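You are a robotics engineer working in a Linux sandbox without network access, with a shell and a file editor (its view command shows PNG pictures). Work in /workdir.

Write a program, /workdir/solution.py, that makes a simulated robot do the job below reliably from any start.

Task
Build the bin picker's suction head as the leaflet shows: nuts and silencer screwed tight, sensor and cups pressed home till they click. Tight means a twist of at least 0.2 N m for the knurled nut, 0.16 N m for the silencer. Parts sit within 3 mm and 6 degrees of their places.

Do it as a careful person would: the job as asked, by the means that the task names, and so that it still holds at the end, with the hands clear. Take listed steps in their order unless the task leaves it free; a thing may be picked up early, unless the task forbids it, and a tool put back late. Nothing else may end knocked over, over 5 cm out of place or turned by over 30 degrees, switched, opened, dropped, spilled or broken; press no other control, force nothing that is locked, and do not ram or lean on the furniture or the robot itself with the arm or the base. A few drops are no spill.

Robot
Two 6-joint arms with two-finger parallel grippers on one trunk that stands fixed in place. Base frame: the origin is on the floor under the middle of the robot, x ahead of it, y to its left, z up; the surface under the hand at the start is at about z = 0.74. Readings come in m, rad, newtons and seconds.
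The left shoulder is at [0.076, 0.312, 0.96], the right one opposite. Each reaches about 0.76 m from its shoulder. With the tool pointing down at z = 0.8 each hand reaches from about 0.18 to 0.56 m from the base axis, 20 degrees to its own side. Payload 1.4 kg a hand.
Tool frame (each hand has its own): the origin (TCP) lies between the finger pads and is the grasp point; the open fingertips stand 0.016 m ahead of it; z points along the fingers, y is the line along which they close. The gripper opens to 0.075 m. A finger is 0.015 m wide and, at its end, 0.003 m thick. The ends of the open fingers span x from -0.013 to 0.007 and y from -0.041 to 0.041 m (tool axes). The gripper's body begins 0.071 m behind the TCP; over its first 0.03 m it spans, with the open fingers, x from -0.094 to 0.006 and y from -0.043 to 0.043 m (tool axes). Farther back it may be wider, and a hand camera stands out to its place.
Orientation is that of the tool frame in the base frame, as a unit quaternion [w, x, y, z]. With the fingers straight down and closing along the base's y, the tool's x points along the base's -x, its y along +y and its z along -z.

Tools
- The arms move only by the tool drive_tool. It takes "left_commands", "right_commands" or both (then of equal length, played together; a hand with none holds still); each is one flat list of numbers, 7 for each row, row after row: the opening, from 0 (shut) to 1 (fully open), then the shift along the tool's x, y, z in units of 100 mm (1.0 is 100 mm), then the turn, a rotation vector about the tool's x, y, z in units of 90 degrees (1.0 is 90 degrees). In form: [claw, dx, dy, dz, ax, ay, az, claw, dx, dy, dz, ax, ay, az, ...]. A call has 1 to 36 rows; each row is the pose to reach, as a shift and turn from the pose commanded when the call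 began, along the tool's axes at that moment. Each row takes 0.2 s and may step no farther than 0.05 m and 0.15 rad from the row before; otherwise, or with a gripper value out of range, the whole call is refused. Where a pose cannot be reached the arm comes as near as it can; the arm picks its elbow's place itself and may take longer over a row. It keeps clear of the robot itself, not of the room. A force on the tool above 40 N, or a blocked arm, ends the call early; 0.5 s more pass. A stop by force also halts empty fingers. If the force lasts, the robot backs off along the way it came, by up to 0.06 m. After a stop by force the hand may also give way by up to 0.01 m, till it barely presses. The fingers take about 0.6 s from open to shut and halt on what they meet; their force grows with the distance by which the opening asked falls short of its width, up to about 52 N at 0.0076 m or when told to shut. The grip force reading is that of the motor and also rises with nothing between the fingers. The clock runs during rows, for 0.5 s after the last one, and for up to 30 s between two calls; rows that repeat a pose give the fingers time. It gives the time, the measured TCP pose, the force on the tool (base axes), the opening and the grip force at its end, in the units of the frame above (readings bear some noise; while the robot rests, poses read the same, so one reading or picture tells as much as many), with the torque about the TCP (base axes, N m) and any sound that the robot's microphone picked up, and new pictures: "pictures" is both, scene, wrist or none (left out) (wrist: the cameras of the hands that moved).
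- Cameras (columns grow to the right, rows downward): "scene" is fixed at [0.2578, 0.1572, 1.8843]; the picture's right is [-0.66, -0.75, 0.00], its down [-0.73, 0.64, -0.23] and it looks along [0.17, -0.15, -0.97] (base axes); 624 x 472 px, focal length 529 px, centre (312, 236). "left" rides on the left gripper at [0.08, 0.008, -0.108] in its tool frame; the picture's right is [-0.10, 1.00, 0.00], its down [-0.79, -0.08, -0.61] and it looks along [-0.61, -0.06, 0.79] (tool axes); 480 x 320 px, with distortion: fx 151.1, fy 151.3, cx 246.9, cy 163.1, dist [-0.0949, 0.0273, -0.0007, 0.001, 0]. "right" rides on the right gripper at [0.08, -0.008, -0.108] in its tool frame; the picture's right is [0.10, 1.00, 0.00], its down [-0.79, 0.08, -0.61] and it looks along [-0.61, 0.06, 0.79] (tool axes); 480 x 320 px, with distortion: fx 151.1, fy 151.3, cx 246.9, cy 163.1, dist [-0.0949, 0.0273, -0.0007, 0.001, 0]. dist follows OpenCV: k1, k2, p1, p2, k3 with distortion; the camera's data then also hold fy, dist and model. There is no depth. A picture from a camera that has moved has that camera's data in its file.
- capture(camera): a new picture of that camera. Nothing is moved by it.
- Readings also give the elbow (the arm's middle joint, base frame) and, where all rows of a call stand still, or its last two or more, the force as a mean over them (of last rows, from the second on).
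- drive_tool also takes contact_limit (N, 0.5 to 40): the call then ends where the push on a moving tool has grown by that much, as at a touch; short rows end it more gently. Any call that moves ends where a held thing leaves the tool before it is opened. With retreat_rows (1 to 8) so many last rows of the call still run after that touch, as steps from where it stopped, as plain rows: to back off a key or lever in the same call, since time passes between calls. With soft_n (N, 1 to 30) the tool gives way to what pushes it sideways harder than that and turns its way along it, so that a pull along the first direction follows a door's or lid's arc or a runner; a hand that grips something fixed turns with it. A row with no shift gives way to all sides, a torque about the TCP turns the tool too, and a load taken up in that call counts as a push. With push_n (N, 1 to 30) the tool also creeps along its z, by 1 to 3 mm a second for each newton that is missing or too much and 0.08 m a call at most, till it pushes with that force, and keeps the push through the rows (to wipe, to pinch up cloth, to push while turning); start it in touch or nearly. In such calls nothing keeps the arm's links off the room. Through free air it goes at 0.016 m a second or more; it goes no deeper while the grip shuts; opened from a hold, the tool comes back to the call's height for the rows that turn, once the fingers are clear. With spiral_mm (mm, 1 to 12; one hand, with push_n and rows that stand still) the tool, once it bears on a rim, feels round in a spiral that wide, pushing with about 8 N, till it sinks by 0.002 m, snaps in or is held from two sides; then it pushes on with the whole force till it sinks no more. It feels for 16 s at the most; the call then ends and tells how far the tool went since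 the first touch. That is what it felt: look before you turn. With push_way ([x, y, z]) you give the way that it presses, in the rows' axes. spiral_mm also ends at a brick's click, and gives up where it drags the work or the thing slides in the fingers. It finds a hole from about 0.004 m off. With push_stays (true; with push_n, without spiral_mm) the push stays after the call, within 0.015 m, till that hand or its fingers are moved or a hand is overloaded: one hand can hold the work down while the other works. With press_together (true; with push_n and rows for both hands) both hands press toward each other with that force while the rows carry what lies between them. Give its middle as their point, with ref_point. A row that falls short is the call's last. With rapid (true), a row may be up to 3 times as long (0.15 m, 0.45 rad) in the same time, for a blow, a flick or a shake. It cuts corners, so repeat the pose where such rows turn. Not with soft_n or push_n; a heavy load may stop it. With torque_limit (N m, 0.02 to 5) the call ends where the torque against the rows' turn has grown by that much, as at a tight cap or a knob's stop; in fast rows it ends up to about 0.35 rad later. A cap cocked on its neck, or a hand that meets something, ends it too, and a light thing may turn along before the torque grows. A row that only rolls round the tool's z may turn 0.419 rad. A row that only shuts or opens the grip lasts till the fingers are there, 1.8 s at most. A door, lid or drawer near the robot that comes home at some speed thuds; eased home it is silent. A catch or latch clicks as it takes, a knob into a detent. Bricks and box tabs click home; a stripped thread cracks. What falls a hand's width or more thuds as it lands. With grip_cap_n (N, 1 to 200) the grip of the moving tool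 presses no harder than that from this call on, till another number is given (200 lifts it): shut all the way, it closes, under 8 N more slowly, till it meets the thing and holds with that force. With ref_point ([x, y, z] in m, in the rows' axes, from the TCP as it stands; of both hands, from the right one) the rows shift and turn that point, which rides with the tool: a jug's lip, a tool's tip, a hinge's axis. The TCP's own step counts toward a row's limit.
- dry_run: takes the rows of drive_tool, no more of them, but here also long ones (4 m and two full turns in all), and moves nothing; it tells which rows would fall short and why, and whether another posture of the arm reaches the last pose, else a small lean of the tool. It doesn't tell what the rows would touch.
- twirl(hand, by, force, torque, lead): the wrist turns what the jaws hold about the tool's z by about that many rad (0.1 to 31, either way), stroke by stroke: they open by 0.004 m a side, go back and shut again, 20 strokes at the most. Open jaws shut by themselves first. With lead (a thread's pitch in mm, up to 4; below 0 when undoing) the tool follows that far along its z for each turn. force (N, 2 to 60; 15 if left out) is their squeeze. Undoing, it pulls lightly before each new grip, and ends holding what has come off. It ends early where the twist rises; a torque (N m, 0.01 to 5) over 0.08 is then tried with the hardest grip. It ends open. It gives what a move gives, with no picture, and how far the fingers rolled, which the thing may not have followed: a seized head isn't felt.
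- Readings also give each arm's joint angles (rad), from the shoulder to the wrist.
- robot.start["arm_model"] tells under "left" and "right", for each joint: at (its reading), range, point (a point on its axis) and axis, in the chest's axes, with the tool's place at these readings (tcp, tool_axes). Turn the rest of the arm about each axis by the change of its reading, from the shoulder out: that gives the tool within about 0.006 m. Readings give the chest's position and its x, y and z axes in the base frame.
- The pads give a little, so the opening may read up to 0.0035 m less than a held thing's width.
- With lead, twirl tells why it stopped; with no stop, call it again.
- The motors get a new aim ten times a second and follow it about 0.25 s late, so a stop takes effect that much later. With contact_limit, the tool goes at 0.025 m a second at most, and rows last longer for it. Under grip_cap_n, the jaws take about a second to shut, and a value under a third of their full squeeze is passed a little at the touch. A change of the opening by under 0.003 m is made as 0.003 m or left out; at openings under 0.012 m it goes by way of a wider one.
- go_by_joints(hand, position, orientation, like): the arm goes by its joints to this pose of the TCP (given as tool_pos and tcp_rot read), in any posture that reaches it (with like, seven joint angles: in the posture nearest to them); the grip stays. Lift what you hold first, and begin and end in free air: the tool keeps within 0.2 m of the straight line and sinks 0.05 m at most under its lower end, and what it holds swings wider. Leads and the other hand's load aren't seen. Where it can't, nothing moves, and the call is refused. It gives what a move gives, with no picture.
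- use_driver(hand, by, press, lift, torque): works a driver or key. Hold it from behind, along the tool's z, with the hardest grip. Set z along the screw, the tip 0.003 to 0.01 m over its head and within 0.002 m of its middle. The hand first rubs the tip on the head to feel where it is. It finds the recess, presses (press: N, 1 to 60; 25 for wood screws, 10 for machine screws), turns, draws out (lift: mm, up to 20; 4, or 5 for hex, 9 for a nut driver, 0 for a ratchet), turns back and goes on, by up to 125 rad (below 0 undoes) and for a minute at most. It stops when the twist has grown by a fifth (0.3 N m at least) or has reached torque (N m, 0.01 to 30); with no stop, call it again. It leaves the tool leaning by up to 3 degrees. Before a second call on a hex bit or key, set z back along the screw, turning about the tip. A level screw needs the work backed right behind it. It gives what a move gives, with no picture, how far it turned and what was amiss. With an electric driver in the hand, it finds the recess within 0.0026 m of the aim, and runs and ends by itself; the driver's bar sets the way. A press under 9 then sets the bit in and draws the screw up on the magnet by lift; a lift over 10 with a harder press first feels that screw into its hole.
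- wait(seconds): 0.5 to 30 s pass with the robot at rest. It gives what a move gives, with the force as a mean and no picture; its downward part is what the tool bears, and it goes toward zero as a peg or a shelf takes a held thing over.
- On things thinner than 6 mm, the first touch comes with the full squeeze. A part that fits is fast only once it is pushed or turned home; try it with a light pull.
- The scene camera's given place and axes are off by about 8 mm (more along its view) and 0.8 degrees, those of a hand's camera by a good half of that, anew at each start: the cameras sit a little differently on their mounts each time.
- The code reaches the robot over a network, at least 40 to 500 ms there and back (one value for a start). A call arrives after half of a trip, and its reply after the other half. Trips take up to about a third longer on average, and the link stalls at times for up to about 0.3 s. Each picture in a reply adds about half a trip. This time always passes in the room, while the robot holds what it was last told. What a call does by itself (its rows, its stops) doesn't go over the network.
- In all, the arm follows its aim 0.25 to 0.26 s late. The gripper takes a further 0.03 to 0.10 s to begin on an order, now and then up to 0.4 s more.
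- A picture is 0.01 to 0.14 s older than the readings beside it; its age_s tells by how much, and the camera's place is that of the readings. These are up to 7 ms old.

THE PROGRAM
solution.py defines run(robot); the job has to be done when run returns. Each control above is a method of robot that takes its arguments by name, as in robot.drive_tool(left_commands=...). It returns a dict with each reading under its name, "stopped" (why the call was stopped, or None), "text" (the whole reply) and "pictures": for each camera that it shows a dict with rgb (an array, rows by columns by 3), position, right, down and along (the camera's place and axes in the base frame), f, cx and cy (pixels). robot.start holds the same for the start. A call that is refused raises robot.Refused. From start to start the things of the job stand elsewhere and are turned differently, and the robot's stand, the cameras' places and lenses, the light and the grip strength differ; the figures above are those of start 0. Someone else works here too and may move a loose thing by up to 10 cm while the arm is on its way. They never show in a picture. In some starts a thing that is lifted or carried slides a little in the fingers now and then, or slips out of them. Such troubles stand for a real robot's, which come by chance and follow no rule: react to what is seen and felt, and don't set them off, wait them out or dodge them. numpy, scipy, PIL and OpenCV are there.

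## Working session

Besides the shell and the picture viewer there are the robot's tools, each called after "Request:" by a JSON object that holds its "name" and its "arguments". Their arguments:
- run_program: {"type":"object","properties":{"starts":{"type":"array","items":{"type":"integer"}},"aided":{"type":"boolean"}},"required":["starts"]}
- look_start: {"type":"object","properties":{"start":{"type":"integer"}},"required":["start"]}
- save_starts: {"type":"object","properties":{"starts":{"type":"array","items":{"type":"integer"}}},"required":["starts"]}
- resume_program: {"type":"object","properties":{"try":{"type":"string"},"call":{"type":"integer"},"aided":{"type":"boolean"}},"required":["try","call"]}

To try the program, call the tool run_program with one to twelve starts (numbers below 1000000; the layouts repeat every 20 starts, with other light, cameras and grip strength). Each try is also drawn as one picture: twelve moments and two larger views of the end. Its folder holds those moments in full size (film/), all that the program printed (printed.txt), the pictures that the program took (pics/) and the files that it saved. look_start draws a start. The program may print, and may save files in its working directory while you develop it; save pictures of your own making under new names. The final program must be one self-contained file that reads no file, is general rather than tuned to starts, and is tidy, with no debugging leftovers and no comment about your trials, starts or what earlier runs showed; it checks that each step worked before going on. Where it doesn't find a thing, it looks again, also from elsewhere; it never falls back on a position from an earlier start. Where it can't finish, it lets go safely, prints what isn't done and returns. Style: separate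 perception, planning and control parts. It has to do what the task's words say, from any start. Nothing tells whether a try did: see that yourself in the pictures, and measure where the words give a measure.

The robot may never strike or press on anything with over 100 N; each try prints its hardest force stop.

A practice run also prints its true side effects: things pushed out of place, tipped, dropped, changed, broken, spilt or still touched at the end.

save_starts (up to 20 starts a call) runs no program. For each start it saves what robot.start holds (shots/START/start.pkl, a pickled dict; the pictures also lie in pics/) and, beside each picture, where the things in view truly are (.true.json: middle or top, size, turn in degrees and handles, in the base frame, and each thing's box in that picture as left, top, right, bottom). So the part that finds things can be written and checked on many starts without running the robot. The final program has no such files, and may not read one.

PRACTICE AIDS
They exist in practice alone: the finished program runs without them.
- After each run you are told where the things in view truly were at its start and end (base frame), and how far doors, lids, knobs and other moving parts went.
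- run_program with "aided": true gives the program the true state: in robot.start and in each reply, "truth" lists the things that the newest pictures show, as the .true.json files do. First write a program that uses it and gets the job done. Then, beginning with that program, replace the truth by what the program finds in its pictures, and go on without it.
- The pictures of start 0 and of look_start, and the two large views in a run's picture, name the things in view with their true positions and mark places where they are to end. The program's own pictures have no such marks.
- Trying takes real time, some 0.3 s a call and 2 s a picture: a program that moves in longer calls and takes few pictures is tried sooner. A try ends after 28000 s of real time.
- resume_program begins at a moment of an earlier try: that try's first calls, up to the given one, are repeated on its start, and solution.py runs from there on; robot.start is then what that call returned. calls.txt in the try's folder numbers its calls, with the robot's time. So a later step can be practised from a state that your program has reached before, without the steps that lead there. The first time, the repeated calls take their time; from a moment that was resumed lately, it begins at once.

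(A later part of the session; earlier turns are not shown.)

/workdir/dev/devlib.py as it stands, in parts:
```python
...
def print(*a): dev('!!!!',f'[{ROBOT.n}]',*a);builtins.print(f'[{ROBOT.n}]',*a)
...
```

Request:
{"name": "run_program", "arguments": {"starts": [4011,4032,4053,4074,4095,4117,4138,4159,4167,4180,4204,4226]}}

```text
start 4011: the program ran to its end; ended at 1272 s after 392 calls; force stops 0; side effects: none; picture: runs/062_start4011/film.png
truly, at the start (base frame, m): filter cartridge middle [0.476, -0.18, 0.757], turned -90.0 degrees; filter cartridge middle [0.476, -0.264, 0.757], turned -90.0 degrees; filter cartridge middle [0.476, -0.306, 0.757], turned -90.0 degrees; filter cartridge middle [0.476, -0.39, 0.757], turned -90.0 degrees; ejector nozzle middle [0.476, -0.222, 0.764], turned -90.0 degrees; gasket middle [0.581, -0.305, 0.756], turned -90.0 degrees; cup plate middle [0.581, 0.405, 0.769], turned -90.0 degrees; knurled nut middle [0.444, 0.072, 0.748], turned -70.0 degrees; knurled nut middle [0.383, 0.099, 0.748], turned -64.0 degrees; silencer middle [0.428, -0.005, 0.758], turned -125.0 degrees; proximity sensor middle [0.476, -0.348, 0.766], turned -90.0 degrees; large suction cup middle [0.476, 0.478, 0.763], turned -90.0 degrees; small suction cup middle [0.476, 0.416, 0.763], turned -90.0 degrees; small suction cup middle [0.476, 0.292, 0.763], turned -90.0 degrees; large suction cup middle [0.476, 0.354, 0.763], turned -90.0 degrees
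truly, at the end (base frame, m): gasket middle [0.566, 0.051, 0.806], turned -90.0 degrees; cup plate middle [0.566, 0.05, 0.823], turned -90.0 degrees; knurled nut middle [0.566, -0.054, 0.832], turned -119.0 degrees; knurled nut middle [0.566, 0.154, 0.832], turned -78.0 degrees; silencer middle [0.566, 0.21, 0.822], turned -96.0 degrees; proximity sensor middle [0.566, -0.11, 0.81], turned -63.0 degrees; large suction cup middle [0.566, 0.11, 0.845], turned -154.0 degrees; small suction cup middle [0.566, 0.07, 0.845], turned -140.0 degrees; small suction cup middle [0.566, 0.03, 0.845], turned -117.0 degrees; large suction cup middle [0.566, -0.01, 0.845], turned -148.0 degrees
The suction head is built.

start 4032: the program ran to its end; ended at 1289 s after 395 calls; force stops 0; side effects: none; picture: runs/062_start4032/film.png
truly, at the start (base frame, m): filter cartridge middle [0.476, -0.18, 0.757], turned -90.0 degrees; filter cartridge middle [0.476, -0.264, 0.757], turned -90.0 degrees; filter cartridge middle [0.476, -0.306, 0.757], turned -90.0 degrees; filter cartridge middle [0.476, -0.39, 0.757], turned -90.0 degrees; ejector nozzle middle [0.476, -0.222, 0.764], turned -90.0 degrees; gasket middle [0.581, -0.305, 0.756], turned -90.0 degrees; cup plate middle [0.581, 0.405, 0.769], turned -90.0 degrees; knurled nut middle [0.448, 0.014, 0.748], turned -95.0 degrees; knurled nut middle [0.496, 0.086, 0.748], turned -124.0 degrees; silencer middle [0.372, -0.026, 0.758], turned -105.0 degrees; proximity sensor middle [0.476, -0.348, 0.766], turned -90.0 degrees; large suction cup middle [0.476, 0.478, 0.763], turned -90.0 degrees; small suction cup middle [0.476, 0.416, 0.763], turned -90.0 degrees; small suction cup middle [0.476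, 0.292, 0.763], turned -90.0 degrees; large suction cup middle [0.476, 0.354, 0.763], turned -90.0 degrees
truly, at the end (base frame, m): gasket middle [0.565, 0.049, 0.806], turned -90.0 degrees; cup plate middle [0.565, 0.05, 0.823], turned -90.0 degrees; knurled nut middle [0.566, -0.054, 0.832], turned -131.0 degrees; knurled nut middle [0.566, 0.154, 0.832], turned -161.0 degrees; silencer middle [0.566, 0.21, 0.822], turned -68.0 degrees; proximity sensor middle [0.566, -0.11, 0.81], turned -63.0 degrees; large suction cup middle [0.565, 0.11, 0.845], turned -154.0 degrees; small suction cup middle [0.565, 0.07, 0.845], turned -140.0 degrees; small suction cup middle [0.565, 0.03, 0.845], turned -117.0 degrees; large suction cup middle [0.565, -0.01, 0.845], turned -148.0 degrees
The suction head is built.

start 4053: the program ran to its end; ended at 1149 s after 384 calls; force stops 0; side effects: none; picture: runs/062_start4053/film.png
truly, at the start (base frame, m): filter cartridge middle [0.476, -0.18, 0.757], turned -90.0 degrees; filter cartridge middle [0.476, -0.264, 0.757], turned -90.0 degrees; filter cartridge middle [0.476, -0.306, 0.757], turned -90.0 degrees; filter cartridge middle [0.476, -0.39, 0.757], turned -90.0 degrees; ejector nozzle middle [0.476, -0.222, 0.764], turned -90.0 degrees; gasket middle [0.581, -0.305, 0.756], turned -90.0 degrees; cup plate middle [0.581, 0.405, 0.769], turned -90.0 degrees; knurled nut middle [0.452, 0.097, 0.748], turned -59.0 degrees; knurled nut middle [0.456, 0.222, 0.748], turned -84.0 degrees; silencer middle [0.486, -0.025, 0.758], turned -120.0 degrees; proximity sensor middle [0.476, -0.348, 0.766], turned -90.0 degrees; large suction cup middle [0.476, 0.478, 0.763], turned -90.0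 degrees; small suction cup middle [0.476, 0.416, 0.763], turned -90.0 degrees; small suction cup middle [0.476, 0.292, 0.763], turned -90.0 degrees; large suction cup middle [0.476, 0.354, 0.763], turned -90.0 degrees
truly, at the end (base frame, m): gasket middle [0.566, 0.05, 0.806], turned -90.0 degrees; cup plate middle [0.566, 0.049, 0.823], turned -90.0 degrees; knurled nut middle [0.566, -0.054, 0.832], turned -105.0 degrees; knurled nut middle [0.566, 0.154, 0.832], turned -118.0 degrees; silencer middle [0.566, 0.21, 0.822], turned -93.0 degrees; proximity sensor middle [0.566, -0.11, 0.81], turned -63.0 degrees; large suction cup middle [0.566, 0.109, 0.845], turned -154.0 degrees; small suction cup middle [0.566, 0.069, 0.845], turned -141.0 degrees; small suction cup middle [0.566, 0.029, 0.845], turned -117.0 degrees; large suction cup middle [0.566, -0.011, 0.845], turned -150.0 degrees
The suction head is built.

start 4074: the program ran to its end; ended at 1202 s after 388 calls; force stops 0; side effects: none; picture: runs/062_start4074/film.png
truly, at the start (base frame, m): filter cartridge middle [0.476, -0.18, 0.757], turned -90.0 degrees; filter cartridge middle [0.476, -0.264, 0.757], turned -90.0 degrees; filter cartridge middle [0.476, -0.306, 0.757], turned -90.0 degrees; filter cartridge middle [0.476, -0.39, 0.757], turned -90.0 degrees; ejector nozzle middle [0.476, -0.222, 0.764], turned -90.0 degrees; gasket middle [0.581, -0.305, 0.756], turned -90.0 degrees; cup plate middle [0.581, 0.405, 0.769], turned -90.0 degrees; knurled nut middle [0.482, 0.136, 0.748], turned -57.0 degrees; knurled nut middle [0.464, 0.083, 0.748], turned -113.0 degrees; silencer middle [0.503, -0.117, 0.758], turned -115.0 degrees; proximity sensor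 middle [0.476, -0.348, 0.766], turned -90.0 degrees; large suction cup middle [0.476, 0.478, 0.763], turned -90.0 degrees; small suction cup middle [0.476, 0.416, 0.763], turned -90.0 degrees; small suction cup middle [0.476, 0.292, 0.763], turned -90.0 degrees; large suction cup middle [0.476, 0.354, 0.763], turned -90.0 degrees
truly, at the end (base frame, m): gasket middle [0.566, 0.05, 0.806], turned -90.0 degrees; cup plate middle [0.566, 0.05, 0.823], turned -90.0 degrees; knurled nut middle [0.566, 0.154, 0.832], turned -78.0 degrees; knurled nut middle [0.566, -0.054, 0.832], turned -161.0 degrees; silencer middle [0.566, 0.21, 0.822], turned -81.0 degrees; proximity sensor middle [0.566, -0.11, 0.81], turned -62.0 degrees; large suction cup middle [0.566, 0.11, 0.845], turned -164.0 degrees; small suction cup middle [0.566, 0.07, 0.845], turned -151.0 degrees; small suction cup middle [0.566, 0.03, 0.845], turned -118.0 degrees; large suction cup middle [0.566, -0.01, 0.845], turned -149.0 degrees
The suction head is built.

start 4095: the program ran to its end; ended at 1235 s after 372 calls; force stops 0; side effects: none; picture: runs/062_start4095/film.png
truly, at the start (base frame, m): filter cartridge middle [0.476, -0.18, 0.757], turned -90.0 degrees; filter cartridge middle [0.476, -0.264, 0.757], turned -90.0 degrees; filter cartridge middle [0.476, -0.306, 0.757], turned -90.0 degrees; filter cartridge middle [0.476, -0.39, 0.757], turned -90.0 degrees; ejector nozzle middle [0.476, -0.222, 0.764], turned -90.0 degrees; gasket middle [0.581, -0.305, 0.756], turned -90.0 degrees; cup plate middle [0.581, 0.405, 0.769], turned -90.0 degrees; knurled nut middle [0.501, 0.071, 0.748], turned -74.0 degrees; knurled nut middle [0.447, 0.198,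 0.748], turned -97.0 degrees; silencer middle [0.409, 0.03, 0.758], turned -78.0 degrees; proximity sensor middle [0.476, -0.348, 0.766], turned -90.0 degrees; large suction cup middle [0.476, 0.478, 0.763], turned -90.0 degrees; small suction cup middle [0.476, 0.416, 0.763], turned -90.0 degrees; small suction cup middle [0.476, 0.292, 0.763], turned -90.0 degrees; large suction cup middle [0.476, 0.354, 0.763], turned -90.0 degrees
truly, at the end (base frame, m): gasket middle [0.566, 0.049, 0.806], turned -90.0 degrees; cup plate middle [0.565, 0.05, 0.823], turned -90.0 degrees; knurled nut middle [0.566, -0.054, 0.832], turned -89.0 degrees; knurled nut middle [0.566, 0.154, 0.832], turned -122.0 degrees; silencer middle [0.566, 0.21, 0.822], turned -51.0 degrees; proximity sensor middle [0.566, -0.11, 0.81], turned -63.0 degrees; large suction cup middle [0.566, 0.11, 0.845], turned -164.0 degrees; small suction cup middle [0.565, 0.07, 0.845], turned -151.0 degrees; small suction cup middle [0.565, 0.03, 0.845], turned -117.0 degrees; large suction cup middle [0.565, -0.01, 0.845], turned -149.0 degrees
The suction head is built.

start 4117: the program ran to its end; ended at 1255 s after 382 calls; force stops 0; side effects: none; picture: runs/062_start4117/film.png
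truly, at the start (base frame, m): filter cartridge middle [0.476, -0.18, 0.757], turned -90.0 degrees; filter cartridge middle [0.476, -0.264, 0.757], turned -90.0 degrees; filter cartridge middle [0.476, -0.306, 0.757], turned -90.0 degrees; filter cartridge middle [0.477, -0.391, 0.757], turned -88.0 degrees; ejector nozzle middle [0.476, -0.222, 0.764], turned -90.0 degrees; gasket middle [0.581, -0.305, 0.756], turned -90.0 degrees; cup plate middle [0.581, 0.405, 0.769], turned -90.0 degrees; knurled nut middle [0.424, 0.041, 0.748], turned -118.0 degrees; knurled nut middle [0.394, 0.109, 0.748], turned -112.0 degrees; silencer middle [0.51, -0.122, 0.758], turned -65.0 degrees; proximity sensor middle [0.476, -0.348, 0.766], turned -90.0 degrees; large suction cup middle [0.476, 0.478, 0.763], turned -90.0 degrees; small suction cup middle [0.476, 0.416, 0.763], turned -90.0 degrees; small suction cup middle [0.476, 0.292, 0.763], turned -90.0 degrees; large suction cup middle [0.476, 0.354, 0.763], turned -90.0 degrees
truly, at the end (base frame, m): gasket middle [0.566, 0.05, 0.806], turned -90.0 degrees; cup plate middle [0.566, 0.05, 0.823], turned -90.0 degrees; knurled nut middle [0.566, -0.054, 0.832], turned -166.0 degrees; knurled nut middle [0.566, 0.154, 0.832], turned -120.0 degrees; silencer middle [0.566, 0.21, 0.822], turned -42.0 degrees; proximity sensor middle [0.566, -0.11, 0.81], turned -63.0 degrees; large suction cup middle [0.566, 0.11, 0.845], turned -154.0 degrees; small suction cup middle [0.566, 0.07, 0.845], turned -141.0 degrees; small suction cup middle [0.566, 0.03, 0.845], turned -117.0 degrees; large suction cup middle [0.566, -0.01, 0.845], turned -149.0 degrees
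The suction head is built.

start 4138: the program ran to its end; ended at 1197 s after 379 calls; force stops 0; side effects: none; picture: runs/062_start4138/film.png
truly, at the start (base frame, m): filter cartridge middle [0.476, -0.18, 0.757], turned -90.0 degrees; filter cartridge middle [0.476, -0.264, 0.757], turned -90.0 degrees; filter cartridge middle [0.476, -0.306, 0.757], turned -90.0 degrees; filter cartridge middle [0.476, -0.39, 0.757], turned -90.0 degrees; ejector nozzle middle [0.476, -0.222, 0.764], turned -90.0 degrees; gasket middle [0.581, -0.305, 0.756], turned -90.0 degrees; cup plate middle [0.581, 0.405, 0.769], turned -90.0 degrees; knurled nut middle [0.483, 0.067, 0.748], turned -110.0 degrees; knurled nut middle [0.428, 0.202, 0.748], turned -63.0 degrees; silencer middle [0.422, -0.085, 0.758], turned -72.0 degrees; proximity sensor middle [0.476, -0.348, 0.766], turned -90.0 degrees; large suction cup middle [0.476, 0.478, 0.763], turned -90.0 degrees; small suction cup middle [0.476, 0.416, 0.763], turned -90.0 degrees; small suction cup middle [0.476, 0.292, 0.763], turned -90.0 degrees; large suction cup middle [0.476, 0.354, 0.763], turned -90.0 degrees
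truly, at the end (base frame, m): gasket middle [0.565, 0.05, 0.806], turned -90.0 degrees; cup plate middle [0.566, 0.051, 0.823], turned -90.0 degrees; knurled nut middle [0.566, -0.054, 0.832], turned -156.0 degrees; knurled nut middle [0.566, 0.154, 0.832], turned -87.0 degrees; silencer middle [0.566, 0.21, 0.822], turned -36.0 degrees; proximity sensor middle [0.566, -0.11, 0.81], turned -63.0 degrees; large suction cup middle [0.566, 0.111, 0.845], turned -155.0 degrees; small suction cup middle [0.566, 0.071, 0.845], turned -141.0 degrees; small suction cup middle [0.566, 0.031, 0.845], turned -117.0 degrees; large suction cup middle [0.566, -0.009, 0.845], turned -150.0 degrees
The suction head is built.

start 4159: the program ran to its end; ended at 1331 s after 398 calls; force stops 0; side effects: none; picture: runs/062_start4159/film.png
truly, at the start (base frame, m): filter cartridge middle [0.476, -0.18, 0.757], turned -90.0 degrees; filter cartridge middle [0.476, -0.264, 0.757], turned -90.0 degrees; filter cartridge middle [0.476, -0.306, 0.757], turned -90.0 degrees; filter cartridge middle [0.476, -0.39, 0.757], turned -90.0 degrees; ejector nozzle middle [0.476, -0.222, 0.764], turned -90.0 degrees; gasket middle [0.585, -0.306, 0.756], turned -92.0 degrees; cup plate middle [0.581, 0.405, 0.769], turned -90.0 degrees; knurled nut middle [0.46, 0.082, 0.748], turned -99.0 degrees; knurled nut middle [0.387, 0.125, 0.748], turned -98.0 degrees; silencer middle [0.441, -0.091, 0.758], turned -114.0 degrees; proximity sensor middle [0.476, -0.348, 0.766], turned -90.0 degrees; large suction cup middle [0.476, 0.478, 0.763], turned -90.0 degrees; small suction cup middle [0.476, 0.416, 0.763], turned -90.0 degrees; small suction cup middle [0.476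, 0.292, 0.763], turned -90.0 degrees; large suction cup middle [0.476, 0.354, 0.763], turned -90.0 degrees
truly, at the end (base frame, m): gasket middle [0.566, 0.05, 0.806], turned -90.0 degrees; cup plate middle [0.566, 0.05, 0.823], turned -90.0 degrees; knurled nut middle [0.566, -0.054, 0.832], turned -138.0 degrees; knurled nut middle [0.566, 0.154, 0.832], turned -114.0 degrees; silencer middle [0.566, 0.21, 0.822], turned -78.0 degrees; proximity sensor middle [0.566, -0.11, 0.81], turned -63.0 degrees; large suction cup middle [0.566, 0.11, 0.845], turned -164.0 degrees; small suction cup middle [0.566, 0.07, 0.845], turned -150.0 degrees; small suction cup middle [0.566, 0.03, 0.845], turned -117.0 degrees; large suction cup middle [0.566, -0.01, 0.845], turned -149.0 degrees
The suction head is built.

start 4167: the program ran to its end; ended at 1397 s after 414 calls; force stops 0; side effects: none; picture: runs/062_start4167/film.png
truly, at the start (base frame, m): filter cartridge middle [0.476, -0.18, 0.757], turned -90.0 degrees; filter cartridge middle [0.476, -0.264, 0.757], turned -90.0 degrees; filter cartridge middle [0.476, -0.306, 0.757], turned -90.0 degrees; filter cartridge middle [0.476, -0.39, 0.757], turned -90.0 degrees; ejector nozzle middle [0.476, -0.222, 0.764], turned -90.0 degrees; gasket middle [0.581, -0.305, 0.756], turned -90.0 degrees; cup plate middle [0.581, 0.405, 0.769], turned -90.0 degrees; knurled nut middle [0.461, 0.092, 0.748], turned -106.0 degrees; knurled nut middle [0.526, 0.186, 0.748], turned -82.0 degrees; silencer middle [0.428, -0.113, 0.758], turned -94.0 degrees; proximity sensor middle [0.476, -0.348, 0.766], turned -90.0 degrees; large suction cup middle [0.476, 0.478, 0.763], turned -90.0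 degrees; small suction cup middle [0.476, 0.416, 0.763], turned -90.0 degrees; small suction cup middle [0.476, 0.292, 0.763], turned -90.0 degrees; large suction cup middle [0.476, 0.354, 0.763], turned -90.0 degrees
truly, at the end (base frame, m): gasket middle [0.566, 0.049, 0.806], turned -90.0 degrees; cup plate middle [0.566, 0.051, 0.823], turned -90.0 degrees; knurled nut middle [0.566, -0.054, 0.832], turned -148.0 degrees; knurled nut middle [0.566, 0.154, 0.832], turned -119.0 degrees; silencer middle [0.566, 0.21, 0.822], turned -56.0 degrees; proximity sensor middle [0.566, -0.11, 0.81], turned -63.0 degrees; large suction cup middle [0.566, 0.111, 0.845], turned -164.0 degrees; small suction cup middle [0.566, 0.071, 0.845], turned -150.0 degrees; small suction cup middle [0.566, 0.031, 0.845], turned -118.0 degrees; large suction cup middle [0.566, -0.009, 0.845], turned -149.0 degrees
The suction head is built.

start 4180: the program ran to its end; ended at 1145 s after 389 calls; force stops 0; side effects: none; picture: runs/062_start4180/film.png
truly, at the start (base frame, m): filter cartridge middle [0.476, -0.18, 0.757], turned -90.0 degrees; filter cartridge middle [0.476, -0.264, 0.757], turned -90.0 degrees; filter cartridge middle [0.476, -0.306, 0.757], turned -90.0 degrees; filter cartridge middle [0.476, -0.39, 0.757], turned -90.0 degrees; ejector nozzle middle [0.476, -0.222, 0.764], turned -90.0 degrees; gasket middle [0.581, -0.305, 0.756], turned -90.0 degrees; cup plate middle [0.581, 0.405, 0.769], turned -90.0 degrees; knurled nut middle [0.474, 0.149, 0.748], turned -90.0 degrees; knurled nut middle [0.425, 0.202, 0.748], turned -63.0 degrees; silencer middle [0.431, -0.02, 0.758], turned -59.0 degrees; proximity sensor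 middle [0.476, -0.348, 0.766], turned -90.0 degrees; large suction cup middle [0.476, 0.478, 0.763], turned -90.0 degrees; small suction cup middle [0.476, 0.416, 0.763], turned -90.0 degrees; small suction cup middle [0.476, 0.292, 0.763], turned -90.0 degrees; large suction cup middle [0.476, 0.354, 0.763], turned -90.0 degrees
truly, at the end (base frame, m): gasket middle [0.566, 0.05, 0.806], turned -90.0 degrees; cup plate middle [0.565, 0.05, 0.823], turned -90.0 degrees; knurled nut middle [0.566, -0.054, 0.832], turned -135.0 degrees; knurled nut middle [0.566, 0.154, 0.832], turned -87.0 degrees; silencer middle [0.566, 0.21, 0.822], turned -29.0 degrees; proximity sensor middle [0.566, -0.11, 0.81], turned -62.0 degrees; large suction cup middle [0.565, 0.11, 0.845], turned -154.0 degrees; small suction cup middle [0.565, 0.07, 0.845], turned -141.0 degrees; small suction cup middle [0.565, 0.03, 0.845], turned -117.0 degrees; large suction cup middle [0.565, -0.01, 0.845], turned -149.0 degrees
The suction head is built.

start 4204: the program ran to its end; ended at 1220 s after 406 calls; force stops 0; side effects: none; picture: runs/062_start4204/film.png
truly, at the start (base frame, m): filter cartridge middle [0.476, -0.18, 0.757], turned -90.0 degrees; filter cartridge middle [0.476, -0.264, 0.757], turned -90.0 degrees; filter cartridge middle [0.476, -0.306, 0.757], turned -90.0 degrees; filter cartridge middle [0.476, -0.391, 0.757], turned -93.0 degrees; ejector nozzle middle [0.476, -0.222, 0.764], turned -90.0 degrees; gasket middle [0.581, -0.305, 0.756], turned -90.0 degrees; cup plate middle [0.581, 0.405, 0.769], turned -90.0 degrees; knurled nut middle [0.457, 0.079, 0.748], turned -65.0 degrees; knurled nut middle [0.43, 0.186,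 0.748], turned -112.0 degrees; silencer middle [0.503, -0.053, 0.758], turned -94.0 degrees; proximity sensor middle [0.476, -0.348, 0.766], turned -90.0 degrees; large suction cup middle [0.476, 0.478, 0.763], turned -90.0 degrees; small suction cup middle [0.476, 0.416, 0.763], turned -90.0 degrees; small suction cup middle [0.476, 0.292, 0.763], turned -90.0 degrees; large suction cup middle [0.476, 0.354, 0.763], turned -90.0 degrees
truly, at the end (base frame, m): gasket middle [0.567, 0.049, 0.806], turned -90.0 degrees; cup plate middle [0.566, 0.05, 0.823], turned -90.0 degrees; knurled nut middle [0.566, -0.054, 0.832], turned -106.0 degrees; knurled nut middle [0.566, 0.154, 0.832], turned -141.0 degrees; silencer middle [0.566, 0.21, 0.822], turned -86.0 degrees; proximity sensor middle [0.566, -0.11, 0.81], turned -58.0 degrees; large suction cup middle [0.566, 0.11, 0.845], turned -154.0 degrees; small suction cup middle [0.566, 0.07, 0.845], turned -140.0 degrees; small suction cup middle [0.566, 0.03, 0.845], turned -117.0 degrees; large suction cup middle [0.566, -0.01, 0.845], turned -148.0 degrees
The suction head is built.

start 4226: the program ran to its end; ended at 1179 s after 400 calls; force stops 0; side effects: none; picture: runs/062_start4226/film.png
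truly, at the start (base frame, m): filter cartridge middle [0.476, -0.18, 0.757], turned -90.0 degrees; filter cartridge middle [0.475, -0.265, 0.757], turned -87.0 degrees; filter cartridge middle [0.476, -0.306, 0.757], turned -90.0 degrees; filter cartridge middle [0.476, -0.39, 0.757], turned -90.0 degrees; ejector nozzle middle [0.476, -0.222, 0.764], turned -90.0 degrees; gasket middle [0.581, -0.305, 0.756], turned -90.0 degrees; cup plate middle [0.581, 0.405, 0.769], turned -90.0 degrees; knurled nut middle [0.451, 0.041, 0.748], turned -56.0 degrees; knurled nut middle [0.5, 0.148, 0.748], turned -81.0 degrees; silencer middle [0.347, 0.009, 0.758], turned -109.0 degrees; proximity sensor middle [0.476, -0.348, 0.766], turned -90.0 degrees; large suction cup middle [0.476, 0.478, 0.763], turned -90.0 degrees; small suction cup middle [0.476, 0.416, 0.763], turned -90.0 degrees; small suction cup middle [0.476, 0.292, 0.763], turned -90.0 degrees; large suction cup middle [0.476, 0.354, 0.763], turned -90.0 degrees
truly, at the end (base frame, m): gasket middle [0.565, 0.049, 0.806], turned -90.0 degrees; cup plate middle [0.567, 0.05, 0.823], turned -90.0 degrees; knurled nut middle [0.566, -0.054, 0.832], turned -100.0 degrees; knurled nut middle [0.566, 0.154, 0.832], turned -116.0 degrees; silencer middle [0.566, 0.21, 0.822], turned -74.0 degrees; proximity sensor middle [0.566, -0.11, 0.81], turned -63.0 degrees; large suction cup middle [0.566, 0.11, 0.845], turned -154.0 degrees; small suction cup middle [0.567, 0.07, 0.845], turned -141.0 degrees; small suction cup middle [0.567, 0.03, 0.845], turned -117.0 degrees; large suction cup middle [0.567, -0.01, 0.845], turned -150.0 degrees
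The suction head is built.
```

```bash
cd /workdir; for d in runs/062_*; do echo "$d: $(cat $d/printed.txt | tr '\n' '|' | cut -c1-250)"; done; ls runs/062_start4011/pics | head -20; ls runs/062_start4011/pics | grep -c scene; sed -n 1,400p runs/061_start3147/calls.txt | awk '{printf "%s:%s:%s ", $1,$2,substr($4,1,5)}' | fold -w 220; echo; ls runs/061_start3147/pics | grep png | tr '\n' ' ' | sed 's/.png//g' | fold -w 220
```

```text
runs/062_start4011: The suction head is built.|
runs/062_start4032: The suction head is built.|
runs/062_start4053: The suction head is built.|
runs/062_start4074: The suction head is built.|
runs/062_start4095: The suction head is built.|
runs/062_start4117: The suction head is built.|
runs/062_start4138: The suction head is built.|
runs/062_start4159: The suction head is built.|
runs/062_start4167: The suction head is built.|
runs/062_start4180: The suction head is built.|
runs/062_start4204: The suction head is built.|
runs/062_start4226: The suction head is built.|
000_left.json
000_left.png
000_right.json
000_right.png
000_scene.json
000_scene.png
001_left.json
001_left.png
002_right.json
002_right.png
004_left.json
004_left.png
005_left.json
005_left.png
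008_right.json
008_right.png
010_right.json
010_right.png
013_left.json
013_left.png
2
1:2.7:drive 2:5.6:drive 3:8.9:drive 4:11.7:drive 5:14.2:drive 6:17.3:drive 7:20.1:drive 8:45.9:drive 9:52.1:drive 10:54.2:drive 11:55.7:drive 12:57.6:drive 13:64.6:drive 14:66.3:drive 15:67.9:drive 16:71.2:drive 17:74.5:
drive 18:80.8:drive 19:82.9:drive 20:84.4:drive 21:85.7:drive 22:87.0:drive 23:89.5:drive 24:95.3:drive 25:97.2:drive 26:98.8:drive 27:100.1:drive 28:103.3:drive 29:104.8:drive 30:107.9:drive 31:113.5:drive 32:118.1:driv
e 33:120.4:drive 34:122.8:drive 35:129.0:drive 36:130.6:drive 37:132.1:drive 38:135.7:drive 39:139.0:drive 40:144.8:drive 41:146.9:drive 42:149.4:drive 43:155.6:drive 44:157.4:drive 45:160.2:drive 46:163.5:drive 47:169.5
:drive 48:171.8:drive 49:173.3:drive 50:175.8:drive 51:182.9:drive 52:184.6:drive 53:187.2:drive 54:190.5:drive 55:195.2:drive 56:197.5:drive 57:199.0:drive 58:200.3:drive 59:202.2:drive 60:208.1:drive 61:210.0:drive 62:
212.6:drive 63:214.3:drive 64:216.2:drive 65:219.2:drive 66:224.1:drive 67:228.7:drive 68:231.1:drive 69:233.0:drive 70:239.4:drive 71:241.4:drive 72:243.5:drive 73:245.0:drive 74:246.8:drive 75:250.4:drive 76:252.0:driv
e 77:253.7:drive 78:256.9:drive 79:262.2:drive 80:264.4:drive 81:265.7:drive 82:267.0:drive 83:269.0:drive 84:273.1:drive 85:275.1:drive 86:277.8:drive 87:280.6:drive 88:285.4:drive 89:290.8:drive 90:295.4:drive 91:300.5
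:drive 92:305.1:drive 93:310.1:drive 94:314.7:drive 95:319.8:drive 96:324.8:drive 97:330.0:drive 98:334.6:drive 99:339.7:drive 100:344.3:drive 101:349.2:drive 102:353.8:drive 103:359.0:drive 104:363.3:drive 105:368.5:dri
ve 106:373.1:drive 107:378.2:drive 108:382.6:drive 109:387.6:drive 110:392.1:drive 111:397.1:drive 112:401.6:drive 113:406.8:drive 114:411.4:drive 115:416.6:drive 116:421.1:drive 117:426.1:drive 118:430.7:drive 119:435.8
:drive 120:440.4:drive 121:445.6:drive 122:450.1:drive 123:455.1:drive 124:459.7:drive 125:464.6:drive 126:469.0:drive 127:474.0:drive 128:478.5:drive 129:483.7:drive 130:488.3:drive 131:493.2:drive 132:496.2:drive 133:5
00.3:drive 134:502.9:drive 135:504.4:drive 136:505.8:drive 137:509.1:drive 138:513.7:drive 139:516.6:drive 140:520.7:drive 141:523.0:drive 142:526.3:drive 143:531.7:drive 144:535.4:drive 145:537.3:drive 146:538.8:drive 1
47:540.1:drive 148:541.4:drive 149:544.4:drive 150:549.8:drive 151:556.0:drive 152:558.1:drive 153:559.6:drive 154:561.0:drive 155:562.9:drive 156:567.8:drive 157:569.6:drive 158:571.3:drive 159:574.7:drive 160:577.3:dri
ve 161:581.7:drive 162:586.5:drive 163:590.6:drive 164:595.2:drive 165:599.4:drive 166:604.3:drive 167:608.4:drive 168:613.0:drive 169:617.2:drive 170:622.1:drive 171:626.3:drive 172:630.8:drive 173:635.0:drive 174:639.8
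:drive 175:643.9:drive 176:648.7:drive 177:652.9:drive 178:657.7:drive 179:661.8:drive 180:666.5:drive 181:670.7:drive 182:675.4:drive 183:680.0:drive 184:684.6:drive 185:688.7:drive 186:693.5:drive 187:697.6:drive 188:7
02.2:drive 189:706.5:drive 190:711.3:drive 191:715.6:drive 192:720.3:drive 193:724.5:drive 194:729.4:drive 195:733.6:drive 196:736.5:drive 197:738.0:drive 198:739.5:drive 199:741.0:drive 200:742.5:drive 201:744.0:drive 2
02:748.2:drive 203:751.0:drive 204:752.5:drive 205:754.0:drive 206:755.6:drive 207:757.1:drive 208:758.6:drive 209:762.8:drive 210:765.5:drive 211:767.0:drive 212:768.6:drive 213:770.1:drive 214:771.6:drive 215:773.1:dri
ve 216:777.2:drive 217:780.2:drive 218:781.8:drive 219:783.4:drive 220:784.9:drive 221:786.4:drive 222:787.9:drive 223:792.1:drive 224:794.8:drive 225:796.3:drive 226:797.9:drive 227:799.4:drive 228:801.0:drive 229:802.5
:drive 230:806.4:drive 231:809.3:drive 232:810.9:drive 233:812.4:drive 234:813.9:drive 235:815.4:drive 236:816.9:drive 237:821.0:drive 238:824.0:drive 239:825.5:drive 240:827.1:drive 241:828.6:drive 242:830.1:drive 243:8
31.6:drive 244:835.8:drive 245:838.9:drive 246:840.4:drive 247:842.0:drive 248:843.5:drive 249:845.0:drive 250:846.5:drive 251:850.6:drive 252:853.4:drive 253:854.9:drive 254:856.4:drive 255:858.0:drive 256:859.5:drive 2
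57:861.0:drive 258:865.1:drive 259:868.0:drive 260:869.6:drive 261:871.1:drive 262:872.7:drive 263:874.2:drive 264:875.7:drive 265:879.3:drive 266:881.2:drive 267:882.6:drive 268:883.9:drive 269:885.2:drive 270:886.5:dri
ve 271:888.0:drive 272:890.9:drive 273:896.3:drive 274:902.3:drive 275:904.6:drive 276:906.1:drive 277:908.0:drive 278:914.8:drive 279:916.5:drive 280:919.1:drive 281:921.8:drive 282:927.0:drive 283:932.3:drive 284:936.9
:drive 285:941.9:drive 286:946.4:drive 287:951.4:drive 288:956.0:drive 289:960.9:drive 290:965.5:drive 291:970.6:drive 292:975.2:drive 293:980.2:drive 294:984.7:drive 295:989.6:drive 296:994.3:drive 297:999.2:drive 298:1
003.8:drive 299:1009.1:drive 300:1013.7:drive 301:1018.8:drive 302:1023.4:drive 303:1026.1:drive 304:1027.6:drive 305:1029.2:drive 306:1030.7:drive 307:1032.2:drive 308:1033.7:drive 309:1035.2:drive 310:1039.8:drive 311:
1042.5:drive 312:1044.1:drive 313:1045.6:drive 314:1047.1:drive 315:1048.6:drive 316:1050.2:drive 317:1051.7:drive 318:1056.2:drive 319:1059.2:drive 320:1060.7:drive 321:1062.2:drive 322:1063.7:drive 323:1065.3:drive 324
:1066.8:drive 325:1068.3:drive 326:1072.9:drive 327:1075.6:drive 328:1077.1:drive 329:1078.7:drive 330:1080.2:drive 331:1081.7:drive 332:1083.2:drive 333:1086.6:drive 334:1088.5:drive 335:1089.9:drive 336:1091.2:drive 33
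7:1093.9:drive 338:1098.8:drive 339:1102.9:drive 340:1105.2:drive 341:1107.2:drive 342:1112.3:drive 343:1114.3:drive 344:1116.9:drive 345:1120.5:drive 346:1123.6:drive 347:1129.3:drive 348:1133.3:drive 349:1135.7:drive 3
50:1138.7:drive 351:1144.1:drive 352:1145.9:drive 353:1148.6:drive 354:1151.0:drive 355:1152.7:drive 356:1155.4:drive 357:1159.1:drive 358:1162.1:drive 359:1168.1:drive 360:1170.2:drive 361:1173.3:drive 362:1179.5:drive 
363:1181.3:drive 364:1183.8:drive 365:1187.3:drive 366:1190.5:drive 367:1196.2:drive 368:1198.4:drive 369:1201.3:drive 370:1207.8:drive 371:1209.9:drive 372:1211.2:drive 373:1214.4:drive 374:1218.1:drive 375:1221.3:drive
 376:1227.5:drive 377:1229.8:drive 378:1231.3:drive 379:1234.9:drive 380:1242.1:drive 381:1243.9:drive 382:1246.6:drive 383:1250.2:drive 384:1253.1:drive 385:1257.1:drive 
000_left 000_right 000_scene 001_left 002_right 004_left 005_left 008_right 010_right 013_left 015_left 016_left 017_left 019_left 021_left 022_left 023_left 025_left 026_left 028_left 029_left 030_left 031_left 033_left
 034_left 036_left 037_left 038_left 039_left 041_left 042_left 045_right 046_right 048_right 049_right 051_right 052_right 053_right 054_right 056_right 057_right 059_right 060_right 062_right 063_right 064_right 065_ri
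ght 067_right 068_right 069_right 070_right 072_right 073_right 074_right 075_right 077_right 078_right 079_right 080_right 081_right 083_right 084_right 085_right 086_right 087_right 090_left 091_left 093_left 094_left 
095_left 096_left 098_left 099_left 100_left 101_left 102_left 103_left 105_left 106_left 107_left 108_left 109_left 110_left 112_left 113_left 114_left 115_left 125_left 135_left 145_left 154_left 164_left 169_left 170_
left 171_left 172_left 173_left 174_left 176_left 177_left 179_left 180_left 182_left 187_left 190_right 191_right 192_right 193_right 194_right 195_right 196_right 197_right 198_right 199_right 200_right 210_right 219_r
ight 228_right 236_right 261_right 290_right 312_right 319_right 322_left 323_left 324_left 325_left 326_left 327_left 328_left 329_left 330_left 339_left 348_left 368_left 384_left 388_left 390_right 391_right 392_right
 393_right 395_right 396_right 397_right 398_right 400_left 401_left 402_left 403_left 404_left 405_left 407_left 408_left 409_left 410_left 411_left 412_left 413_left 415_left 416_left 417_left 418_left 419_left 420_lef
t 421_left 422_left 423_left 424_left 425_left 426_left 427_left 428_left 429_left 430_left 431_left 432_left 433_left 435_left 436_left 437_left 438_left 
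```

```bash
cd /workdir; grep -n "^def \|^class \|    def " solution.py | tail -90; sed -n '/^def run/,$p' solution.py
```

```text
1126:def best_heading(arm, place, lean, opening, obstacles):
1135:def plan_transfer(arm, source, target, openings, obstacles):
1145:def plan_reach_over(arm, place, heading, opening, obstacles):
1156:def plan_strokes(arm, place, lean, opening, obstacles):
1165:def plan_screwing(arm, source, target, opening, obstacles):
1175:def plan_long_transfer(arm, thing, target, spot, opening, obstacles):
1190:def plan_tipping(axis):
1202:def plan_tipping_grasp(arm, thing, place, openings, obstacles):
1218:def plan_tipping_spot(arm, other_arm, place, axis, lean, opening, obstacles):
1223:    def cost(arm, heading, lean):
1240:def within_reach(arm, T, margin=0.2):
1252:def stand_off(T, rise, points, obstacles):
1254:    def cost(back):
1264:def route(arm, start, goal, points, obstacles, room=18):
1266:    def gap(T):
1279:def hand_points(opening, load=None, grip=None):
1294:class Leg:
1297:    def __init__(self, goal=None, force=None, opening=None, step=45, turn=0.14, rest=0):
1302:def turning(place, lean, start, end, force=None):
1307:class Hand:
1311:    def __init__(self, robot, side):
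1325:    def take(self, reply, way=None):
1338:    def put(self, true):
1343:    def hold(self, thing, grip, weight):
1346:    def let_go(self):
1350:    def emptied(self):
1353:    def lag_after(self, readings):
1359:    def reading_for(self, goal, way=()):
1367:    def follow(self, legs, picture=False, **options):
1396:    def travel(self, legs, picture=False):
1402:    def view(self, doubt):
1411:    def seen_at(self, view):
1422:class Part:
1430:    def __init__(self, pinch, width, squeeze, weight, mouth=None, depth=None, seat=None, finish=None, twist=0.0, give=0.0):
1434:    def fills(self, opening):
1461:class Way:
1464:    def __init__(self, hand, part, cost, grasp, lean=None, headings=None):
1468:    def heading(self):
1472:class Job:
1476:    def __init__(self, robot):
1482:    def on_manifold(self, y, z):
1485:    def other_hand(self, hand):
1488:    def hand_near(self, place):
1493:    def station(self, hand, x, y, heading, lean, roll=0):
1498:    def park(self, hand):
1503:    def move(self, hand, goal, opening=None, picture=True):
1512:    def go(self, hand, goal, opening=None):
1516:    def settle(self, hand, goal, look, within, tries):
1527:    def survey(self):
1551:    def search(self, place=None):
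1575:    def lose(self, thing, why):
1580:    def sight(self, hand, thing, doubt):
1589:    def look_with_load(self, hand):
1609:    def plan_way(self, hand, thing, foot, screwed=False):
1619:    def plan_way_up(self, hand, thing):
1630:    def best_way(self, thing, foot, screwed=False):
1633:    def free_spot(self, thing):
1635:        def cost(spot):
1642:    def approach(self, way, thing):
1659:    def pick(self, way, thing):
1674:    def holding_at(self, hand, foot, heading=None):
1679:    def release(self, hand, room):
1686:    def set_down(self, hand, foot, heading):
1687:        def at(height):
1696:    def leave_at(self, hand, foot, room):
1703:    def lay_down(self, hand):
1721:    def stand_up(self, thing):
1732:    def draw_out(self, thing, heading, foot):
1734:        def plan():
1737:        def above(height):
1750:    def clear_behind(self):
1765:    def fetch(self, thing, foot, screwed):
1784:    def enter(self, hand, mouth, heading, wanted):
1786:        def at(height):
1789:        def sunk():
1809:    def lower(self, hand, mouth, depth):
1811:        def at(depth):
1821:    def press_home(self, hand, seat, heading):
1836:    def start_thread(self, way, seat):
1845:    def screw_down(self, way, thing, seat):
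1850:        def go_back(heading, look):
1876:    def tighten(self, way, place, drag, part):
1887:    def check_seat(self, hand, thing, seat):
1905:    def choose(self, kind, y):
1912:    def fit_part(self, kind, y):
1941:    def free(self, hand):
1961:    def recover(self, place=None):
1968:    def build(self):
1988:    def withdraw(self):
1998:def run(robot):
def run(robot):
    job = Job(robot)
    try:
        job.build()
    except Exception as error:
        print(f'Stopped, as {error}.')
    job.withdraw()
    if job.to_do:
        print('Not done:', ', '.join(f'{kind} at {y} mm along the manifold' for kind, y in job.to_do))
    else:
        print('The suction head is built.')
```

```bash
cd /workdir; sed -n 1885,1996p solution.py; cat runs/062_start4011/pics/013_left.json | head -40; cat > /tmp/m1.py <<'E'
import cv2,glob,numpy as np,os
fs=sorted(glob.glob('runs/061_start3147/pics/*_left.png'))
fs=[f for f in fs if 13<=int(os.path.basename(f)[:3])<=42]
ims=[]
for f in fs:
    im=cv2.imread(f)[40:260,110:390]
    cv2.putText(im,os.path.basename(f)[:3],(3,14),0,.5,(0,255,255),1)
    ims.append(im)
while len(ims)%6: ims.append(ims[0]*0)
cv2.imwrite('/tmp/m1.png',np.vstack([np.hstack(ims[i:i+6]) for i in range(0,len(ims),6)]))
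E
python3 /tmp/m1.py
```

```text
        return False

    def check_seat(self, hand, thing, seat):
        """Makes sure from the picture that the thing which the hand has just left sits at its seat."""
        doubt = (0.6, 0.6, 3, 0.01, 0.01, 0.005) if thing.long else (0.4, 0.4, 3, 0, 0, 0)
        shown = []
        for rise in (0, 35):
            if rise:
                hand.follow([Leg(within_reach(hand.arm, shifted(hand.true, UP * rise)), step=20, rest=1)], picture=True)
            thing.T = seat
            shown.append(self.bench.look(hand, {thing: doubt}).get(thing, 0) > 0.4)
            if shown[-1] and thing.place[2] < seat[2, 3] + 2.2:
                thing.T, thing.fitted = pose(np.r_[thing.place[:2], seat[2, 3]], rot(UP * yaw_of(thing.T))), True
                return
        if all(shown) and PARTS[thing.kind].finish != 'press':
            raise Trouble(f'the {thing.kind} stands too high')
        if not thing.fitted:
            self.lose(thing, 'does not sit in its place')
        thing.T = seat

    def choose(self, kind, y):
        """The thing for a place: the one that is there already, else the one that lies on the same side."""
        there = near(self.bench.all(kind), self.on_manifold(y, DECK)[:3, 3], 8)
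        places = sorted(place for other, place in self.to_do if other == kind)
        loose = sorted((thing for thing in self.bench.all(kind) if not thing.fitted), key=lambda thing: thing.place[1])
        return there[0] if there else loose[places.index(y)]

    def fit_part(self, kind, y):
        part, thing = PARTS[kind], self.choose(kind, y)
        seat, mouth = self.on_manifold(y, part.seat), self.on_manifold(y, part.mouth)
        if thing.fitted and part.finish != 'screw':
            return
        if thing.fitted:
            way = self.best_way(thing, seat, True)
            self.approach(way, thing)
        else:
            foot = shifted(mouth, -UP * (part.depth + 1)) if part.finish == 'drop' else seat
            way = self.fetch(thing, foot, part.finish == 'screw')
            self.enter(way.hand, mouth, way.heading, part.depth)
        hand, clicks = way.hand, way.hand.clicks
        if thing.long:
            self.lower(hand, mouth, part.depth)
        elif part.finish == 'press':
            self.press_home(hand, seat, way.heading)
            thing.fitted = True
        elif part.finish == 'screw':
            if not thing.fitted:
                self.start_thread(way, seat)
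            self.screw_down(way, thing, seat)
        self.release(hand, 14 if thing.long else 10)
        if part.finish == 'press' and hand.clicks <= clicks:
            self.lose(thing, 'has popped off again')
        self.check_seat(hand, thing, seat)

    # ---- the whole -------------------------------------------------------------------

    def free(self, hand):
        """Sets down what the hand holds. Returns the place over which it has let a thing slip, if it has."""
        thing = hand.load
        if hand.emptied:
            self.bench.things.remove(thing)
            self.bench.dropped[thing.kind] = thing.place
            hand.let_go()
            return thing.place
        if thing and not thing.fitted:
            hand.travel([Leg(within_reach(hand.arm, shifted(hand.true, UP * 25), 0.03), step=6, rest=1)])
            if thing.fallen:
                self.lay_down(hand)
            elif thing.long:
                self.set_down(hand, thing.rest, None)
            else:
                self.set_down(hand, self.free_spot(thing), yaw_of(hand.true))
        elif thing or hand.opening == 0:
            self.release(hand, 12)
        return None

    def recover(self, place=None):
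        """Frees the hands and finds again what has gone astray."""
        for hand in self.hands:
            slipped = self.free(hand)
            place = place if slipped is None else slipped
        self.search(place)

    def build(self):
        setbacks, place = 0, None
        while self.to_do:
            try:
                if not self.bench.mapped():
                    self.survey()
                elif setbacks:
                    self.recover(place)
                self.clear_behind()
                self.fit_part(*self.to_do[0])
                self.to_do.pop(0)
                setbacks = 0
            except (Trouble, self.robot.Refused) as trouble:
                setbacks, place = setbacks + 1, getattr(trouble, 'place', None)
                if setbacks > 12:
                    raise
                print(f'Trying again, as {trouble}.')
            for hand in self.hands:
                hand.arm.shunned = hand.arm.shunned + [hand.true] if setbacks > 1 else []

    def withdraw(self):
        """Lets go of whatever is still held and takes the hands clear."""
        for hand in self.hands:
            for step in (self.free, self.free, self.park, self.park):
                try:
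                    step(hand)
                except (Trouble, self.robot.Refused) as trouble:
                    print(f'While withdrawing, {trouble}.')

{"position": [0.4003, -0.107, 0.8234], "right": [0.8178, 0.5718, 0.0654], "down": [-0.0327, -0.067, 0.9972], "along": [0.5746, -0.8176, -0.0361], "f": 151.1, "cx": 246.9, "cy": 163.1, "fy": 151.3, "dist": [-0.0949, 0.0273, -0.0007, 0.001, 0], "model": "radial", "age_s": 0.082}
```

View /tmp/m1.png

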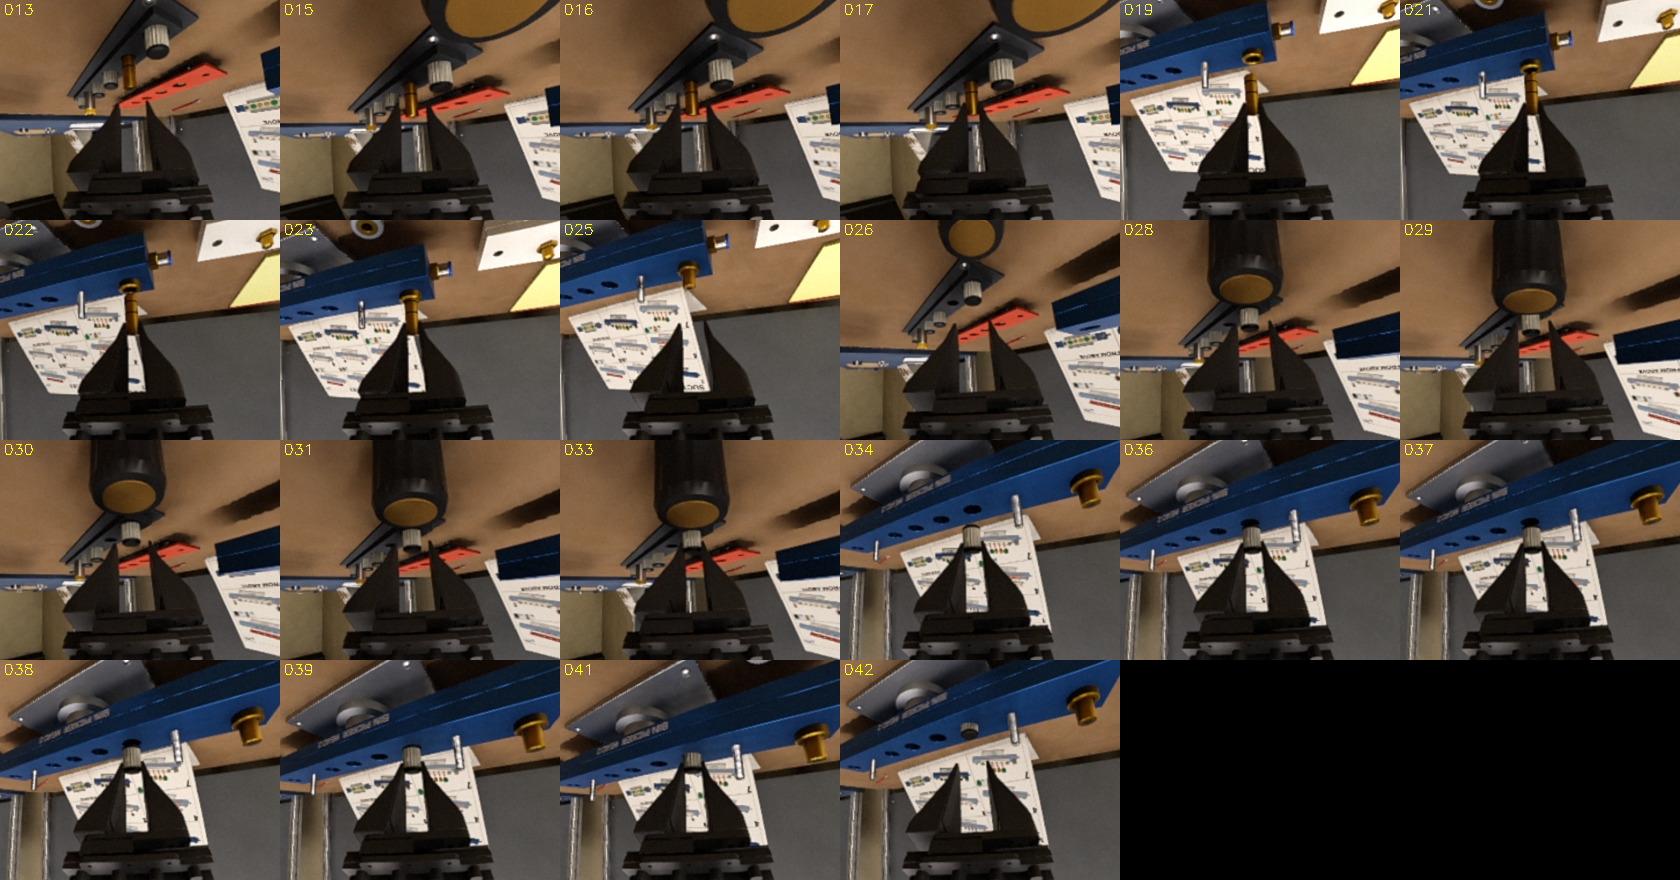

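```bash
cd /workdir; cat > /tmp/m2.py <<'E'
import cv2,glob,numpy as np,os,json
fs=sorted(glob.glob('runs/061_start3147/pics/*.png'))
fs=[f for f in fs if 164<=int(os.path.basename(f)[:3])<=200]
ims=[]
for f in fs:
    im=cv2.resize(cv2.imread(f),(480,320))[30:250,110:390].copy()
    cv2.putText(im,os.path.basename(f)[:-4],(3,14),0,.5,(0,255,255),1)
    ims.append(im)
while len(ims)%6: ims.append(ims[0]*0)
cv2.imwrite('/tmp/m2.png',np.vstack([np.hstack(ims[i:i+6]) for i in range(0,len(ims),6)]))
# first picture with the gasket held over the manifold: take the one before the gasket is fetched
out=[]
for d in sorted(glob.glob('runs/062_*')):
    fs=[f for f in sorted(glob.glob(d+'/pics/*_right.png')) if 40<=int(os.path.basename(f)[:3])<=130]
    pos=[json.load(open(f[:-4]+'.json'))['position'] for f in fs]
    out.append((d,[(os.path.basename(f)[:3],round(p[1],2)) for f,p in zip(fs,pos)]))
print(out[0]);print(out[1])
E
python3 /tmp/m2.py
```

```text
('runs/062_start4011', [('040', -0.29), ('041', -0.29), ('043', -0.29), ('044', -0.29), ('045', -0.03), ('047', -0.03), ('048', -0.03), ('049', -0.03), ('051', -0.32), ('052', -0.32), ('054', -0.32), ('055', -0.06), ('057', -0.06), ('058', -0.06), ('059', -0.06), ('060', -0.37), ('062', -0.37), ('063', -0.37), ('064', -0.37), ('065', -0.38), ('066', -0.09), ('068', -0.09), ('069', -0.09), ('070', -0.09), ('071', -0.32), ('073', -0.32), ('074', -0.32), ('075', -0.32), ('076', 0.03), ('078', 0.03), ('079', 0.03), ('080', 0.03), ('081', 0.03), ('082', 0.03), ('083', 0.03)])
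('runs/062_start4032', [('044', -0.29), ('045', -0.28), ('047', -0.28), ('048', -0.02), ('050', -0.02), ('051', -0.02), ('052', -0.02), ('054', -0.31), ('055', -0.31), ('057', -0.31), ('058', -0.05), ('060', -0.05), ('061', -0.05), ('062', -0.05), ('063', -0.05), ('064', -0.05), ('066', -0.05), ('067', -0.37), ('069', -0.37), ('070', -0.37), ('071', -0.08), ('073', -0.08), ('074', -0.08), ('075', -0.08), ('076', -0.32), ('078', -0.32), ('079', -0.32), ('080', 0.04), ('081', 0.04), ('083', 0.04), ('084', 0.04), ('085', 0.04), ('086', 0.04), ('087', 0.04), ('088', 0.04), ('090', 0.04)])
```

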